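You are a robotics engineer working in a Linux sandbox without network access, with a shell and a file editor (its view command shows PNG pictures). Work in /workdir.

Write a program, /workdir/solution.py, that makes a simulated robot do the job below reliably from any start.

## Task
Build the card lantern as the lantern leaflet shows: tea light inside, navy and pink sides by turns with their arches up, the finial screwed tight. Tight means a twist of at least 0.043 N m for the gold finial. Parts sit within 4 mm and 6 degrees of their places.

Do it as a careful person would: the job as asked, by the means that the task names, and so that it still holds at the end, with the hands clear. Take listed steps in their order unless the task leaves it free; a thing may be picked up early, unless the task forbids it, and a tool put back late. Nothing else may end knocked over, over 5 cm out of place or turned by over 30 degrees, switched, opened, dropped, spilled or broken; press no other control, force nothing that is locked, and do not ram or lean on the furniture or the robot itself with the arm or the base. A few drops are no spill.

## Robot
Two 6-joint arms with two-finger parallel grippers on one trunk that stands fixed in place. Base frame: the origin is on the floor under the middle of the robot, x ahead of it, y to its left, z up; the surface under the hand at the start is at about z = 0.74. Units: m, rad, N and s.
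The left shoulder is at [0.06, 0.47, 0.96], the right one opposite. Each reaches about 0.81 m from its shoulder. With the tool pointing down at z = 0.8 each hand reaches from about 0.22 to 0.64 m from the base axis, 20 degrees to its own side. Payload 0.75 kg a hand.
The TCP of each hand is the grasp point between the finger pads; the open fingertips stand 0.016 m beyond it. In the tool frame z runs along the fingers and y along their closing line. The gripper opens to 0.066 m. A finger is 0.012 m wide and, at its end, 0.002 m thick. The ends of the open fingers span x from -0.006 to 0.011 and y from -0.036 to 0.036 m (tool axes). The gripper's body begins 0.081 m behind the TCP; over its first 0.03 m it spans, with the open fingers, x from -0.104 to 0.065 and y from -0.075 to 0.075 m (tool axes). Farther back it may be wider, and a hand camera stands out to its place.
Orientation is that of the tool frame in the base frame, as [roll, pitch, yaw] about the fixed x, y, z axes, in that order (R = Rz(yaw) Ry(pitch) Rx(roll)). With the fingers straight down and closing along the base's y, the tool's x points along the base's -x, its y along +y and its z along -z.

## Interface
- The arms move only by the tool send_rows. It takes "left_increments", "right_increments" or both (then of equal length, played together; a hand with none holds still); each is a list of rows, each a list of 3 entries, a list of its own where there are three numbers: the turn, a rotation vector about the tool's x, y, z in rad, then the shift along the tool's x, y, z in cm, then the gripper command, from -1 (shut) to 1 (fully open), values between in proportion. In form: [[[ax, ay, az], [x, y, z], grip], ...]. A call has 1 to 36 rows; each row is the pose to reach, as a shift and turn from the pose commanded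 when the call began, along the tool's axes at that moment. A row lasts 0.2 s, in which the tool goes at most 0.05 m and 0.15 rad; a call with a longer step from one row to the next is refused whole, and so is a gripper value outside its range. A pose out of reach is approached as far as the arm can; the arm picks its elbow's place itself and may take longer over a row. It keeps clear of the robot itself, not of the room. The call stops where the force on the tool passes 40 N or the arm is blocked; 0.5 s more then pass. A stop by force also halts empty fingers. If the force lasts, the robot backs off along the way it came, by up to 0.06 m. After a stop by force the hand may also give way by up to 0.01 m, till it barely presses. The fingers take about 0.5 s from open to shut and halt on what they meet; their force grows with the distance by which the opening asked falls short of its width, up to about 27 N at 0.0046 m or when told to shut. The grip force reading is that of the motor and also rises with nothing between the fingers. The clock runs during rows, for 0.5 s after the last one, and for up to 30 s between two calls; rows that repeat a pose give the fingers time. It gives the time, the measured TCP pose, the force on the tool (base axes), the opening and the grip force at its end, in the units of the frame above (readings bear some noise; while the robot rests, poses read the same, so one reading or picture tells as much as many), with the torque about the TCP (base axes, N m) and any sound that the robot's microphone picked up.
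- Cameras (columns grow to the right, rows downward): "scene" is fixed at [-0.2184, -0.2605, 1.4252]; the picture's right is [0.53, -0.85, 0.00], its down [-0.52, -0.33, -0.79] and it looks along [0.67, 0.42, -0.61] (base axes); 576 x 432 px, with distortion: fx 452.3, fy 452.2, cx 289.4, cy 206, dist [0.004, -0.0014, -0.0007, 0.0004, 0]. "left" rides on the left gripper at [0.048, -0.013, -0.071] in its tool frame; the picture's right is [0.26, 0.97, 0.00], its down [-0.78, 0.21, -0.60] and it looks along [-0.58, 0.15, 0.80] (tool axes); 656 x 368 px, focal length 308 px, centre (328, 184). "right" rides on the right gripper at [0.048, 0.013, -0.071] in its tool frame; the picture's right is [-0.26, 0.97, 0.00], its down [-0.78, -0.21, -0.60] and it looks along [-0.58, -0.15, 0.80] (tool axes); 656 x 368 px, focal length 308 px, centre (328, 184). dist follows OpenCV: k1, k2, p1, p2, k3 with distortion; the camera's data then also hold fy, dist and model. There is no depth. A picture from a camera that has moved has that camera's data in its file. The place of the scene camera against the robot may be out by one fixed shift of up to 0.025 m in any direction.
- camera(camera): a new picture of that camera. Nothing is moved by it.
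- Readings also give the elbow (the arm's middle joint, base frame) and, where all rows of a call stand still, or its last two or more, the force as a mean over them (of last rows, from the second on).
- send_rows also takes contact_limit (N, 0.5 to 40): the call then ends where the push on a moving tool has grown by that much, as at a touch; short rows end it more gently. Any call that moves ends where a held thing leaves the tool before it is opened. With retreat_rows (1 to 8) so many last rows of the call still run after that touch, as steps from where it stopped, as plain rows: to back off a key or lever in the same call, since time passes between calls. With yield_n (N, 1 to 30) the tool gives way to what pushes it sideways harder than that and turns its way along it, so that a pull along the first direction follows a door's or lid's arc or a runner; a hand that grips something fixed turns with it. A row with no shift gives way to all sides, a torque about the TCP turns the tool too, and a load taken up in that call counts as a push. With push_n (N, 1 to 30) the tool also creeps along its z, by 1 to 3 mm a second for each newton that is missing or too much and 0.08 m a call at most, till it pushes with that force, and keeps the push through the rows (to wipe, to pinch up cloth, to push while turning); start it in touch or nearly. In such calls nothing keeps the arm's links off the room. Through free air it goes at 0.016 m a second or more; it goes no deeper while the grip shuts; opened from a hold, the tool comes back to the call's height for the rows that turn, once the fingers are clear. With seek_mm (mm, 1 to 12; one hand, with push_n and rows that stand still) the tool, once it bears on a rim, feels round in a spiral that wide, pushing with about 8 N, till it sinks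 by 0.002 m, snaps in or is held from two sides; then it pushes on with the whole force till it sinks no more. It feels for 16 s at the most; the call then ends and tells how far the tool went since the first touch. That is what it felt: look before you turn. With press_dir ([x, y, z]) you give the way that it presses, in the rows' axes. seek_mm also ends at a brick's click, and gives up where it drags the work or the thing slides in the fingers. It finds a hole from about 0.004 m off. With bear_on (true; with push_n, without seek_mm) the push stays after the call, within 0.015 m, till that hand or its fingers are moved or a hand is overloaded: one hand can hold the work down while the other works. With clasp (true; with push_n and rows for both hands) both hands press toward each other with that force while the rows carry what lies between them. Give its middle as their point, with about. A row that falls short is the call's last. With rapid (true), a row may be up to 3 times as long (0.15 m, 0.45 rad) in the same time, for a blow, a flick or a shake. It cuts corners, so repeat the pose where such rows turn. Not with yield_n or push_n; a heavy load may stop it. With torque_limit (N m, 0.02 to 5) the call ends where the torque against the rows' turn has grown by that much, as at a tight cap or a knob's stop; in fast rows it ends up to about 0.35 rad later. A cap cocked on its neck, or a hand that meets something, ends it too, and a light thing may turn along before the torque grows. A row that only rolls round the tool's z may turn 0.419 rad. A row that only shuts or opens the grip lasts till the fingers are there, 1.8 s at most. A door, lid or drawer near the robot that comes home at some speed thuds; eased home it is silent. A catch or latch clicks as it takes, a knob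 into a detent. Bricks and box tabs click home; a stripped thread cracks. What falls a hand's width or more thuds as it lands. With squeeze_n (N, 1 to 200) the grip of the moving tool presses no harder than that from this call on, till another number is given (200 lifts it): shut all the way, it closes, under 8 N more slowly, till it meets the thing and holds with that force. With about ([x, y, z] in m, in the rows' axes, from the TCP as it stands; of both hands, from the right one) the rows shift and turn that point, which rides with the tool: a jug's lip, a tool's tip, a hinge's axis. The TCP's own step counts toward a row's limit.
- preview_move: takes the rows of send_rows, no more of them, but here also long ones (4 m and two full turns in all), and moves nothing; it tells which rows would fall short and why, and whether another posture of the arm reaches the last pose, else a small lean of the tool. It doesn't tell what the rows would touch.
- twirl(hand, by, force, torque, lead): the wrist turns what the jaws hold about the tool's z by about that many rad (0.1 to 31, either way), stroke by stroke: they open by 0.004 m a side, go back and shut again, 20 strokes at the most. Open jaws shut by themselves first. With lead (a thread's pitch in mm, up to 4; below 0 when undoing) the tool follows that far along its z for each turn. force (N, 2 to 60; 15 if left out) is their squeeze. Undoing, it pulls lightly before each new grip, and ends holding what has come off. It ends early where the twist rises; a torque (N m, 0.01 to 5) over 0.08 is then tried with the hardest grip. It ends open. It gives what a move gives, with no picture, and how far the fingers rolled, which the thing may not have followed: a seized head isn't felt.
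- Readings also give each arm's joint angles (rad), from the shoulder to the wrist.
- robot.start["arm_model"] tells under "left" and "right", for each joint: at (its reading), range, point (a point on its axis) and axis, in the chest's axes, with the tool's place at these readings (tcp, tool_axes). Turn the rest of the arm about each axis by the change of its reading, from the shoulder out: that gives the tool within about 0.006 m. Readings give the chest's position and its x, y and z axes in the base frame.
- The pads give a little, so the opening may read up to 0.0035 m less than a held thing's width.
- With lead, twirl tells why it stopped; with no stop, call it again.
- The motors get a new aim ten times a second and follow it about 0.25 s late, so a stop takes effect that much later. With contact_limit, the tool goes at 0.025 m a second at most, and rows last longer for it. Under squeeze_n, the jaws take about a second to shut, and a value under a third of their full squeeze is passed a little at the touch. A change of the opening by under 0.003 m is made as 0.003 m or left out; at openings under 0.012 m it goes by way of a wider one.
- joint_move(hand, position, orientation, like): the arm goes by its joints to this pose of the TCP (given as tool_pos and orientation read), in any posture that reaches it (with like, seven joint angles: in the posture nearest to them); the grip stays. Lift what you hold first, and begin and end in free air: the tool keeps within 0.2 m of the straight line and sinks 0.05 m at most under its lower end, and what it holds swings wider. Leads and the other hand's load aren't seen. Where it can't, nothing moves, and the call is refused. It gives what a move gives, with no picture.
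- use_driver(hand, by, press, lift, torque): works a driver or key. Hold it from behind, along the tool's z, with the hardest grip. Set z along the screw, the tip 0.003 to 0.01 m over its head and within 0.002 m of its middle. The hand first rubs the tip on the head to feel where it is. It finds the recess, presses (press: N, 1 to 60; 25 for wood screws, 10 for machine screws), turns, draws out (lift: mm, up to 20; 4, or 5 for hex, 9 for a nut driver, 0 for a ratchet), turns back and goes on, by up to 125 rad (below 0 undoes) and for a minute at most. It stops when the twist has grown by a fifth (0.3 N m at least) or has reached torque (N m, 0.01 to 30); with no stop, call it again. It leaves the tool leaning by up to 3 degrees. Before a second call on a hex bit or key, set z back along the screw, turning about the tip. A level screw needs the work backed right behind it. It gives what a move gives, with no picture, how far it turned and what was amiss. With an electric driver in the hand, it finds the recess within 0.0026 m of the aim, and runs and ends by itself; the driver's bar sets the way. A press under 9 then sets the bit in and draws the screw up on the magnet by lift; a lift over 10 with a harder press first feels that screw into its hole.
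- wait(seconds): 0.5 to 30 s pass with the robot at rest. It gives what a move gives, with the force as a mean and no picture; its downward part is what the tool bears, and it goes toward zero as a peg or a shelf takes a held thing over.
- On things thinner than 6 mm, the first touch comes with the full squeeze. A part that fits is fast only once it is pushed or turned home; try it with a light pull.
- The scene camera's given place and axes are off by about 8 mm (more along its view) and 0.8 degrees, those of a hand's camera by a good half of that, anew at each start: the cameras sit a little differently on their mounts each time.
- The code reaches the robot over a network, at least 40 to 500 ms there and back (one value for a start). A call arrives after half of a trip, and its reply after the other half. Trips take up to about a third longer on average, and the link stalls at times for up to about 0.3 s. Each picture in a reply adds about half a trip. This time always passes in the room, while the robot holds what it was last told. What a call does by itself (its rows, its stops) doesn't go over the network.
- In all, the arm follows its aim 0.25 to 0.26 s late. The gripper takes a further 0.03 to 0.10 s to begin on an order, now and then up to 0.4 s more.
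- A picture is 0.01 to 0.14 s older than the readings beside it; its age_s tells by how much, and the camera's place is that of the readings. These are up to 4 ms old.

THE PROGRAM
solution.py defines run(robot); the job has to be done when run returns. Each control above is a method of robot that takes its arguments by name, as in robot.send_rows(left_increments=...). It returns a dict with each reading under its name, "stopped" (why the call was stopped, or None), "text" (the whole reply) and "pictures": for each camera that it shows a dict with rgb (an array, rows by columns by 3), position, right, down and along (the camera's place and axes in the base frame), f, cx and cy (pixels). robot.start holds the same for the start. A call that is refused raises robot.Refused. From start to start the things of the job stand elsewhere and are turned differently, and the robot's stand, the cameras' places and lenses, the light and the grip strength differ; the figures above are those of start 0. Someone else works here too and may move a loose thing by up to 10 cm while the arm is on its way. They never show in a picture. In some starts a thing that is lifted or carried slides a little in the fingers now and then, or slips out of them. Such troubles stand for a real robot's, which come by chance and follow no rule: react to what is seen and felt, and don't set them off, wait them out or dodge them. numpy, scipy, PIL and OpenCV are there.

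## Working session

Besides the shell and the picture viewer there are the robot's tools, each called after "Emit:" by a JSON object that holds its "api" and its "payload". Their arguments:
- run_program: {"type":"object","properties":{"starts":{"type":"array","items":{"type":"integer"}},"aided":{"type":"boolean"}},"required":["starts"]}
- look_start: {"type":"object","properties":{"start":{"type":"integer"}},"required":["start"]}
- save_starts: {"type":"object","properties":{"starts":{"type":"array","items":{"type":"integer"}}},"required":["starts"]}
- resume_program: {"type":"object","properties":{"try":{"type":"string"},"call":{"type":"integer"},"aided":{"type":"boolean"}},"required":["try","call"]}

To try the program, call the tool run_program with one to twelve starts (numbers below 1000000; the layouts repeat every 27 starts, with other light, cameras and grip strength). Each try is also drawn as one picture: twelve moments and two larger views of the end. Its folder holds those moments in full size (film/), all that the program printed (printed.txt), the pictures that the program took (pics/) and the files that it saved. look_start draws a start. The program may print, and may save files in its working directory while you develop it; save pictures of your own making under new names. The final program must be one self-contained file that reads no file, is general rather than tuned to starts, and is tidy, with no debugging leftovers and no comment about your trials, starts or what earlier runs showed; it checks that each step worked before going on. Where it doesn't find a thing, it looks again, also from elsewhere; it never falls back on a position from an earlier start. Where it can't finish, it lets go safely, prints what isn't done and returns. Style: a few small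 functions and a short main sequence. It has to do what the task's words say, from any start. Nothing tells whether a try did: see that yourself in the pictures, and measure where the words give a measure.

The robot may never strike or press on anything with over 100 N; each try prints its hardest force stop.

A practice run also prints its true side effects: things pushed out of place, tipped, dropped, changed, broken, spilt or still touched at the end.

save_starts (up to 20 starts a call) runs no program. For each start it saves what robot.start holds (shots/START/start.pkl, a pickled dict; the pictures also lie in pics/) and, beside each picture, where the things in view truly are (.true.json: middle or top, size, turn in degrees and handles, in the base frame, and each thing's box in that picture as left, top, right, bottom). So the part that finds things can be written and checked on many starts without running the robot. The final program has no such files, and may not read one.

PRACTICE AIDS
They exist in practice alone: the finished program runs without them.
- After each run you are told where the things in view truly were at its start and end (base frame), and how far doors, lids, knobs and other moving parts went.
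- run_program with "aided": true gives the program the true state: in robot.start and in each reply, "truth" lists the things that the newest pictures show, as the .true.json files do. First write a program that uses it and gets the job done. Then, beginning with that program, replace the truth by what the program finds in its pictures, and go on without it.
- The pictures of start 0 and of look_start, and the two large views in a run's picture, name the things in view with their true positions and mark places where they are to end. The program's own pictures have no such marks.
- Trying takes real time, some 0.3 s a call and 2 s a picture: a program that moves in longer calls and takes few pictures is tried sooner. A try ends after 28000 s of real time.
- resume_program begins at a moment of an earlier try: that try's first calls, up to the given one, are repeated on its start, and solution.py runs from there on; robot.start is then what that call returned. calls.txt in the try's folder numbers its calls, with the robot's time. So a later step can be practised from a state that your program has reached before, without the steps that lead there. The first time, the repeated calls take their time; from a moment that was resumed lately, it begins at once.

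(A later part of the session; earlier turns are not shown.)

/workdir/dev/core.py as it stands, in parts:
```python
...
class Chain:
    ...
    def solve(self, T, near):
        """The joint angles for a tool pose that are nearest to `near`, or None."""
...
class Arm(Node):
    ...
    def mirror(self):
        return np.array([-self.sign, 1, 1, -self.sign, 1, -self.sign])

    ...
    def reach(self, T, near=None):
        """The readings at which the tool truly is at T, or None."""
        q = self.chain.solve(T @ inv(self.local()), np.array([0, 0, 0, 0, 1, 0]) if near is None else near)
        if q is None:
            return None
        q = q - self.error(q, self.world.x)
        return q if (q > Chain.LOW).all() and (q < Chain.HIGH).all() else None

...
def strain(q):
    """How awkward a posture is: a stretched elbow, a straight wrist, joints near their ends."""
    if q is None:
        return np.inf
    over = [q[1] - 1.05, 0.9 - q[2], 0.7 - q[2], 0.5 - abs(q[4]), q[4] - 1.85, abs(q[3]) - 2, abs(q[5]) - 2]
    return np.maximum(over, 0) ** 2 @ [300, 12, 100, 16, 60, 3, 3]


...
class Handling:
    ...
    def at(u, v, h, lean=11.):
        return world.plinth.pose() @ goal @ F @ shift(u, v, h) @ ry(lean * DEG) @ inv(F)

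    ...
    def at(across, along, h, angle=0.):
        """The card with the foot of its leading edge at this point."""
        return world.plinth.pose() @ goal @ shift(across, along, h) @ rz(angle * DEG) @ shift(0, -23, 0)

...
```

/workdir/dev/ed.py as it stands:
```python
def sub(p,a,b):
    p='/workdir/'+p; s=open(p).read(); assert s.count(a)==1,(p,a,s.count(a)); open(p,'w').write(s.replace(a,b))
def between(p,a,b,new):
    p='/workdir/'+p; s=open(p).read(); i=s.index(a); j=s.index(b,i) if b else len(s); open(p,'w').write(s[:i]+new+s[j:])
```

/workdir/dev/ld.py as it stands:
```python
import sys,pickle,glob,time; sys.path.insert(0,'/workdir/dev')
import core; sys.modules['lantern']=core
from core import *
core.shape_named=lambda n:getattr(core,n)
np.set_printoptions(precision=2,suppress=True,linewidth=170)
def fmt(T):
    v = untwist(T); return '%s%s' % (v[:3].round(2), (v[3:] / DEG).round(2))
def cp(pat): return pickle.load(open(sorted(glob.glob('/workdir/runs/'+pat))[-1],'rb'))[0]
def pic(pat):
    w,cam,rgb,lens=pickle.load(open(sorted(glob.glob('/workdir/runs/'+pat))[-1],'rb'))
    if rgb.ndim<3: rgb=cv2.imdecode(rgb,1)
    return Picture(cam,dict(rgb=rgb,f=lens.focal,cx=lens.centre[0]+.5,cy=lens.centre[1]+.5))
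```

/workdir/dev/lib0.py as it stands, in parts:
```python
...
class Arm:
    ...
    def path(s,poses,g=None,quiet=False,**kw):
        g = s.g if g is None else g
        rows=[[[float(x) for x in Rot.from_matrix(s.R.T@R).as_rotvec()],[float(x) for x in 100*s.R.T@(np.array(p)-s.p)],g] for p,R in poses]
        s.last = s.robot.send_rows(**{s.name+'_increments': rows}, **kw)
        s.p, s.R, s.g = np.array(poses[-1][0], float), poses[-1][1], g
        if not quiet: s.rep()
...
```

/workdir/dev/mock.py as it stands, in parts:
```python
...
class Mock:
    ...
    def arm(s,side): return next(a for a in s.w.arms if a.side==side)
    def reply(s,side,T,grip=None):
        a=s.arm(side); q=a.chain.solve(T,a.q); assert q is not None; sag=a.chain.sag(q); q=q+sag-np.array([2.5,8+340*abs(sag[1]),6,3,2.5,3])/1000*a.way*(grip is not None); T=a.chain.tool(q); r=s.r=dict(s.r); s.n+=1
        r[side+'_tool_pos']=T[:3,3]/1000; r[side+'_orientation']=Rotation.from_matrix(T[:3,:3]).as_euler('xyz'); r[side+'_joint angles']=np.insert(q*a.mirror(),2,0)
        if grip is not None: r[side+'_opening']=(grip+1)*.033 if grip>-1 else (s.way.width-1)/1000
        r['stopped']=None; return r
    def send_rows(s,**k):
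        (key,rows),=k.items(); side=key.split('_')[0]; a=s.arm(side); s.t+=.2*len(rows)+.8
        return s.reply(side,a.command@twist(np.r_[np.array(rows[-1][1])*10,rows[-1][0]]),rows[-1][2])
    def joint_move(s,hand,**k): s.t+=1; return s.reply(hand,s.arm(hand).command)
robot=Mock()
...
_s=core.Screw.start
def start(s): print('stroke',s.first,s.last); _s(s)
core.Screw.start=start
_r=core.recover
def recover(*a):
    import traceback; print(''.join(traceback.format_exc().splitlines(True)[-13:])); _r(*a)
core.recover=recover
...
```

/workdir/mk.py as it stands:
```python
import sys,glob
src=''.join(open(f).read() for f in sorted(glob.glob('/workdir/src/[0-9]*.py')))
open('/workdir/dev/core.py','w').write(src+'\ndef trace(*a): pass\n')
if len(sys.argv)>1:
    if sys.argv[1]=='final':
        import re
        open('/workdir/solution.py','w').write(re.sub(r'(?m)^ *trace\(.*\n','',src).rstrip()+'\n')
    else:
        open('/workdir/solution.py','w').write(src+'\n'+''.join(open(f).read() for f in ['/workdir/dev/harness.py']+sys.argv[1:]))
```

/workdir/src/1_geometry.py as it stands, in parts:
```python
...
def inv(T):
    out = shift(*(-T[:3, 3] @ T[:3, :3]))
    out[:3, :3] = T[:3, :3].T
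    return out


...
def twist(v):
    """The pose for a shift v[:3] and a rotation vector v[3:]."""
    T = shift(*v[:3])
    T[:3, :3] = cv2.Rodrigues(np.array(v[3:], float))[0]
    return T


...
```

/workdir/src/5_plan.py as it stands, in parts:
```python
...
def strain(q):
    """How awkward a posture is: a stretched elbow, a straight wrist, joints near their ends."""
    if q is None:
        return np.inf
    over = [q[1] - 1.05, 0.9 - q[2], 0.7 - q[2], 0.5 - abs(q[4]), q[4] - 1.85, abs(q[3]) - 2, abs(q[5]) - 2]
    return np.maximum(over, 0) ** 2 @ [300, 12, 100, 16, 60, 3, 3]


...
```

```bash
cd /workdir && cat > /tmp/e2.py <<'EOF'
import sys; sys.path.insert(0,'/workdir/dev')
from ed import *
sub('dev/mock.py',"def start(s): print('stroke',s.first,s.last); _s(s)","""def start(s):
    print('stroke',s.first,s.last); q=s.posture
    for a in np.arange(s.first,s.last-1,-10):
        q=s.arm.reach(s.at(a,0)@inv(s.hold),q); V and print(a,q,strain(q))
    _s(s)""")
sub('dev/mock.py',"    import traceback;","    print([x.q for x in a[0].arms]); import traceback;")
EOF
python /tmp/e2.py; cd dev; FROM=finial OMP_NUM_THREADS=1 python mock.py 13 v 2>&1 | head -38 | tail -30
```

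```text
grab finial 21.0
stroke 105.0 -25.0
105.0 [ 0.49  0.72  1.02  0.71  1.29 -1.51] 0.0
95.0 [ 0.5   0.64  1.18  0.71  1.12 -1.41] 0.0
85.0 [ 0.52  0.56  1.31  0.7   0.96 -1.28] 0.0
75.0 [ 0.55  0.5   1.41  0.66  0.8  -1.12] 0.0
65.0 [ 0.59  0.46  1.48  0.57  0.66 -0.9 ] 0.0
55.0 [ 0.64  0.43  1.53  0.4   0.54 -0.6 ] 0.0
45.0 [ 0.69  0.41  1.56  0.14  0.48 -0.2 ] 0.0075349735890260115
35.0 [ 0.74  0.41  1.56 -0.18  0.48  0.26] 0.00441160629250124
25.0 [ 0.79  0.43  1.53 -0.43  0.56  0.65] 0.0
15.0 [ 0.83  0.46  1.48 -0.59  0.68  0.94] 0.0
5.0 [ 0.87  0.51  1.4  -0.67  0.82  1.15] 0.0
-5.0 [ 0.9   0.57  1.29 -0.7   0.98  1.3 ] 0.0
-15.0 [ 0.92  0.65  1.16 -0.71  1.14  1.43] 0.0
-25.0 [ 0.93  0.74  0.99 -0.71  1.32  1.52] 0.0
 screw True 24.01 [-0.   -0.02 24.01][ -0.01   0.   105.  ] 0.0
 screw True 15.00 [-0.   -0.01 15.  ][ -0.   0. 105.] 0.0
 screw True -2.47 [-1.29 -0.07 -2.47][ -0.29   0.5  -25.06] 0.0
 screw True -2.41 [ 0.   -0.02 -2.41][0.09 0.01 0.  ] 0.0
 screw True -1.14 [ 0.01 -0.03 -1.14][1.14 0.03 0.03] 0.0
 screw True -0.36 [0.15 0.42 0.44][ 0.75 -0.05  0.13] 0.1
 screw True -0.10 [0.17 0.19 1.02][ 0.18 -0.06 -0.19] -0.2
 screw True -0.02 [0.19 0.08 1.19][ 0.19 -0.08 -0.3 ] -0.3
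 screw True -0.00 [0.19 0.07 1.25][ 0.17 -0.07 -0.3 ] -0.3
Once more, since the right arm cannot reach its aim.
[array([-0.49, -0.35,  1.99,  0.01,  1.24, -0.05]), array([ 0.63,  0.45,  1.53, -2.69, -0.55,  2.47])]
    screw.tighten()
    ~~~~~~~~~~~~~^^
  File "/workdir/dev/core.py", line 1500, in tighten
```

```bash
cd /workdir && cat > /tmp/e2.py <<'EOF'
import sys; sys.path.insert(0,'/workdir/dev')
from ed import *
sub('dev/mock.py',"def reply(s,side,T,grip=None):\n        a=s.arm(side); q=a.chain.solve(T,a.q);","def reply(s,side,T,grip=None,near=None):\n        a=s.arm(side); q=a.chain.solve(T,near);")
sub('dev/mock.py',"        return s.reply(side,a.command@twist(np.r_[np.array(rows[-1][1])*10,rows[-1][0]]),rows[-1][2])","""        q=a.q
        for r in rows:
            T=a.command@twist(np.r_[np.array(r[1])*10,r[0]]); q2=a.chain.solve(T,q)
            if q2 is None or np.abs(q2-q).max()>.6: print('JUMP',side,q,q2)
            q=q if q2 is None else q2
        return s.reply(side,T,rows[-1][2],q)""")
sub('dev/mock.py',"return s.reply(hand,s.arm(hand).command)","return s.reply(hand,s.arm(hand).command,None,np.delete(k['like'],2)*s.arm(hand).mirror())")
EOF
python /tmp/e2.py; cd dev; (for s in 13 0 9; do OMP_NUM_THREADS=1 python mock.py $s > /tmp/m$s.txt 2>&1; done & for s in 17 1; do OMP_NUM_THREADS=1 python mock.py $s > /tmp/m$s.txt 2>&1; done; wait; cat /tmp/m{13,1,0,9,17}.txt | cut -c1-130)
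```

```text
unseen []
  58 PLAN 2.5 tea light16 right [-2.  0. 27.] az -40 tilt 20 -> right az 0 tilt 20
  89 PLAN 4.1 post4 left [ -2.  -5. 104.] az -90 tilt 50 -> right az -0 tilt 42
 156 PLAN 0.6 post2 right [-2. -5. 42.] az 30 tilt 50 -> right az -0 tilt 50
 189 PLAN 1.8 post3 left [-1.  5. 41.] az -30 tilt 58 -> left az -60 tilt 58
 228 PLAN 0.5 post7 left [-2. -4. 42.] az -90 tilt 42 -> left az -60 tilt 42
 270 PLAN 0.4 post6 left [-2. -3. 43.] az -90 tilt 35 -> left az -60 tilt 35
 305 PLAN 0.3 post5 left [-1.  3. 43.] az -30 tilt 35 -> left az -60 tilt 35
 335 PLAN 0.4 navy side8 right [-0.  4. 98.] az 86 tilt 20 -> right az 30 tilt 20
 379 PLAN 0.4 navy side10 right [-0.  4. 98.] az 86 tilt 20 -> right az 90 tilt 20
 431 PLAN 4.8 navy side12 right [ -0. -20.  96.] az 89 tilt 50 -> left az -30 tilt 50
 506 PLAN 0.8 pink side9 right [-0.  2. 97.] az 88 tilt 40 -> right az 90 tilt 40
 561 PLAN 0.4 pink side11 right [-0.  4. 98.] az 86 tilt 20 -> right az 30 tilt 20
 610 PLAN 0.4 pink side13 right [-0.  4. 98.] az 86 tilt 20 -> right az -30 tilt 20
 656 PLAN 1.0 crown ring14 right [44. -5. 15.] az 30 tilt 30 -> right az 90 tilt 30
 699 PLAN 0.4 roof15 right [-0. -3. 57.] az -35 tilt 20 -> right az 90 tilt 20
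 740 PLAN 2.5 finial17 right [-4.  0. 21.] az 78 tilt 40 -> right az 20 tilt 40
stroke 100.0 -30.0
The lantern is built.
start 13 y0 -90.0 robot time 914 calls 319 pics 130 cpu 58
unseen []
  67 PLAN 2.5 tea light16 right [-2.  0. 27.] az -20 tilt 20 -> right az 20 tilt 20
  99 PLAN 2.2 post2 left [-2. -5. 50.] az 30 tilt 50 -> left az -60 tilt 50
 141 PLAN 3.7 post4 left [-1.  5. 50.] az -30 tilt 50 -> left az -60 tilt 50
 180 PLAN 1.0 post3 left [-1.  5. 41.] az -30 tilt 58 -> left az -60 tilt 58
 214 PLAN 0.3 post7 left [-2. -3. 43.] az -90 tilt 28 -> left az -60 tilt 28
 256 PLAN 0.4 post6 left [-2. -3. 43.] az -90 tilt 35 -> left az -60 tilt 35
 289 PLAN 0.3 post5 left [-2. -5. 42.] az -90 tilt 50 -> left az -0 tilt 50
 327 PLAN 0.6 navy side8 right [-0.  3. 97.] az 88 tilt 30 -> right az 30 tilt 30
 374 PLAN 0.5 navy side10 right [-0.  4. 98.] az 86 tilt 20 -> right az 90 tilt 20
 427 PLAN 4.8 navy side12 right [ -0. -20.  96.] az 89 tilt 50 -> left az -30 tilt 40
 499 PLAN 1.0 pink side11 right [-0.  1. 96.] az 89 tilt 50 -> right az 90 tilt 50
 544 PLAN 0.7 pink side9 right [-0.  3. 97.] az 88 tilt 30 -> right az 30 tilt 30
 593 PLAN 1.0 pink side13 right [-0.  2. 97.] az 88 tilt 40 -> right az -30 tilt 40
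 643 PLAN 1.0 crown ring14 left [44.  5. 15.] az -90 tilt 30 -> left az -30 tilt 30
 690 PLAN 0.5 roof15 right [-0. -3. 57.] az -52 tilt 20 -> right az 30 tilt 20
 736 PLAN 2.5 finial17 left [-4.  0. 21.] az -19 tilt 40 -> left az -40 tilt 40
stroke -5.000000000000014 -95.00000000000001
The lantern is built.
start 1 y0 -40.0 robot time 935 calls 330 pics 142 cpu 53
unseen []
  76 PLAN 2.5 tea light16 left [-2.  0. 27.] az -120 tilt 20 -> left az -40 tilt 20
 108 PLAN 0.3 post2 left [-2. -4. 42.] az 30 tilt 42 -> left az -60 tilt 42
 141 PLAN 1.5 post4 left [-1.  3. 43.] az -30 tilt 28 -> left az -60 tilt 28
 180 PLAN 0.6 post3 left [-1.  5. 41.] az -30 tilt 58 -> left az -60 tilt 58
 216 PLAN 0.3 post5 left [-2. -3. 43.] az 30 tilt 28 -> left az -60 tilt 28
 251 PLAN 0.3 post6 left [-2. -3. 43.] az 30 tilt 28 -> left az -60 tilt 28
 284 PLAN 0.3 post7 left [-2. -5. 42.] az -90 tilt 50 -> left az -0 tilt 50
 324 PLAN 0.8 navy side8 right [-0.  2. 97.] az 88 tilt 40 -> right az 30 tilt 40
 371 PLAN 0.8 navy side10 right [-0.  2. 97.] az 88 tilt 40 -> right az 90 tilt 40
 426 PLAN 4.8 navy side12 right [ -0. -20.  96.] az 89 tilt 50 -> left az -30 tilt 40
 499 PLAN 1.5 pink side13 right [-0.  0. 94.] az 90 tilt 70 -> right az 90 tilt 70
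 546 PLAN 1.0 pink side11 right [-0.  1. 96.] az 89 tilt 50 -> right az 30 tilt 50
 596 PLAN 4.4 pink side9 right [ -0. -20.  96.] az 89 tilt 50 -> left az -30 tilt 40
 678 PLAN 0.8 crown ring14 left [44. -4. 15.] az 30 tilt 20 -> left az -90 tilt 20
 715 PLAN 0.8 roof15 right [-0. -4. 57.] az -3 tilt 30 -> right az 30 tilt 30
 762 PLAN 2.5 finial17 left [-4.  0. 21.] az -18 tilt 40 -> left az -80 tilt 40
stroke 14.999999999999972 -105.00000000000003
The lantern is built.
start 0 y0 10.0 robot time 956 calls 334 pics 143 cpu 62
unseen []
  59 PLAN 2.5 tea light16 left [-2.  0. 27.] az -83 tilt 20 -> left az 0 tilt 20
  91 PLAN 0.3 post2 left [-2. -3. 43.] az 30 tilt 35 -> left az -60 tilt 35
 124 PLAN 0.1 post3 left [-2. -4. 42.] az 30 tilt 42 -> left az -0 tilt 42
 159 PLAN 0.4 post4 left [-1.  5. 41.] az -30 tilt 58 -> left az -60 tilt 58
 198 PLAN 0.4 post5 left [-2. -3. 43.] az 30 tilt 28 -> left az -60 tilt 28
 232 PLAN 0.3 post6 left [-2. -3. 43.] az 30 tilt 28 -> left az -60 tilt 28
 264 PLAN 0.3 post7 left [-2. -3. 43.] az 30 tilt 35 -> left az -0 tilt 35
 296 PLAN 1.0 navy side10 right [-0.  1. 96.] az 89 tilt 50 -> right az 30 tilt 50
 346 PLAN 2.5 navy side8 right [-0.  2. 97.] az 88 tilt 40 -> right az 90 tilt 40
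 397 PLAN 5.1 navy side12 right [ -0. -20.  96.] az 89 tilt 50 -> left az -30 tilt 40
 470 PLAN 3.9 pink side13 right [ -0. -21.  94.] az 90 tilt 70 -> right az 90 tilt 70
 516 PLAN 1.2 pink side11 right [-0.  1. 95.] az 89 tilt 60 -> right az 30 tilt 60
 566 PLAN 4.4 pink side9 right [ -0. -20.  96.] az 89 tilt 50 -> left az -30 tilt 40
 651 PLAN 0.8 crown ring14 left [44. -4. 15.] az 30 tilt 20 -> left az -90 tilt 20
 688 PLAN 1.0 roof15 left [-0. -6. 56.] az -90 tilt 50 -> left az -90 tilt 50
 731 PLAN 2.5 finial17 left [-4.  0. 21.] az 5 tilt 40 -> left az 20 tilt 40
stroke 20.0 -110.0
The lantern is built.
start 9 y0 60.0 robot time 898 calls 319 pics 130 cpu 60
unseen []
  56 PLAN 2.5 tea light16 left [-2.  0. 27.] az -120 tilt 20 -> left az 0 tilt 20
  88 PLAN 0.3 post2 left [-2. -3. 43.] az 30 tilt 35 -> left az -60 tilt 35
 121 PLAN 0.2 post3 left [-2. -4. 42.] az 30 tilt 42 -> left az -0 tilt 42
 155 PLAN 0.3 post4 left [-1.  5. 42.] az -30 tilt 50 -> left az -60 tilt 50
 193 PLAN 0.4 post5 left [-2. -3. 43.] az 30 tilt 28 -> left az -60 tilt 28
 227 PLAN 0.3 post7 left [-2. -5. 42.] az -90 tilt 50 -> left az -60 tilt 50
 264 PLAN 0.1 post6 left [-2. -4. 42.] az 30 tilt 42 -> left az -0 tilt 42
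 302 PLAN 1.3 navy side10 right [-0.  1. 95.] az 89 tilt 60 -> right az 30 tilt 60
 354 PLAN 3.9 navy side8 right [ -0. -20.  96.] az 89 tilt 50 -> right az 90 tilt 50
 405 PLAN 5.6 navy side12 right [ -0. -20.  96.] az 89 tilt 50 -> left az -30 tilt 40
 475 PLAN 4.4 pink side9 right [ -0. -20.  96.] az 89 tilt 50 -> left az -90 tilt 50
 549 PLAN 3.6 pink side13 right [ -0. -21.  94.] az 90 tilt 70 -> right az 30 tilt 70
 608 PLAN 5.7 pink side11 right [ -0. -20.  96.] az 89 tilt 50 -> left az -30 tilt 40
 694 PLAN 0.8 crown ring14 left [44. -4. 15.] az -90 tilt 20 -> left az -90 tilt 20
 733 PLAN 0.8 roof15 left [-0. -4. 57.] az -43 tilt 30 -> left az -90 tilt 30
 781 PLAN 2.5 finial17 left [-4.  0. 21.] az -10 tilt 40 -> left az -100 tilt 40
stroke 10.0 -120.0
The lantern is built.
start 17 y0 110.0 robot time 947 calls 328 pics 131 cpu 73
```

```bash
cd /workdir && cat > /tmp/e2.py <<'EOF'
import sys; sys.path.insert(0,'/workdir/dev')
from ed import *
sub('src/5_plan.py','''    over = [q[1] - 1.05, 0.9 - q[2], 0.7 - q[2], 0.5 - abs(q[4]), q[4] - 1.85, abs(q[3]) - 2, abs(q[5]) - 2]
    return np.maximum(over, 0) ** 2 @ [300, 12, 100, 16, 60, 3, 3]''','''    over = [q[1] - 1.05, 1.6 - q[2], 0.9 - q[2], 0.7 - q[2], 0.5 - abs(q[4]), q[4] - 1.85, abs(q[3]) - 2, abs(q[5]) - 2]
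    return np.maximum(over, 0) ** 2 @ [300, 0.3, 12, 100, 16, 60, 3, 3]''')
EOF
python /tmp/e2.py; : > dev/empty.py; python mk.py dev/empty.py; python -c "import solution" ; python -m pyflakes solution.py 2>/dev/null | head
```

```text
(no output)
```

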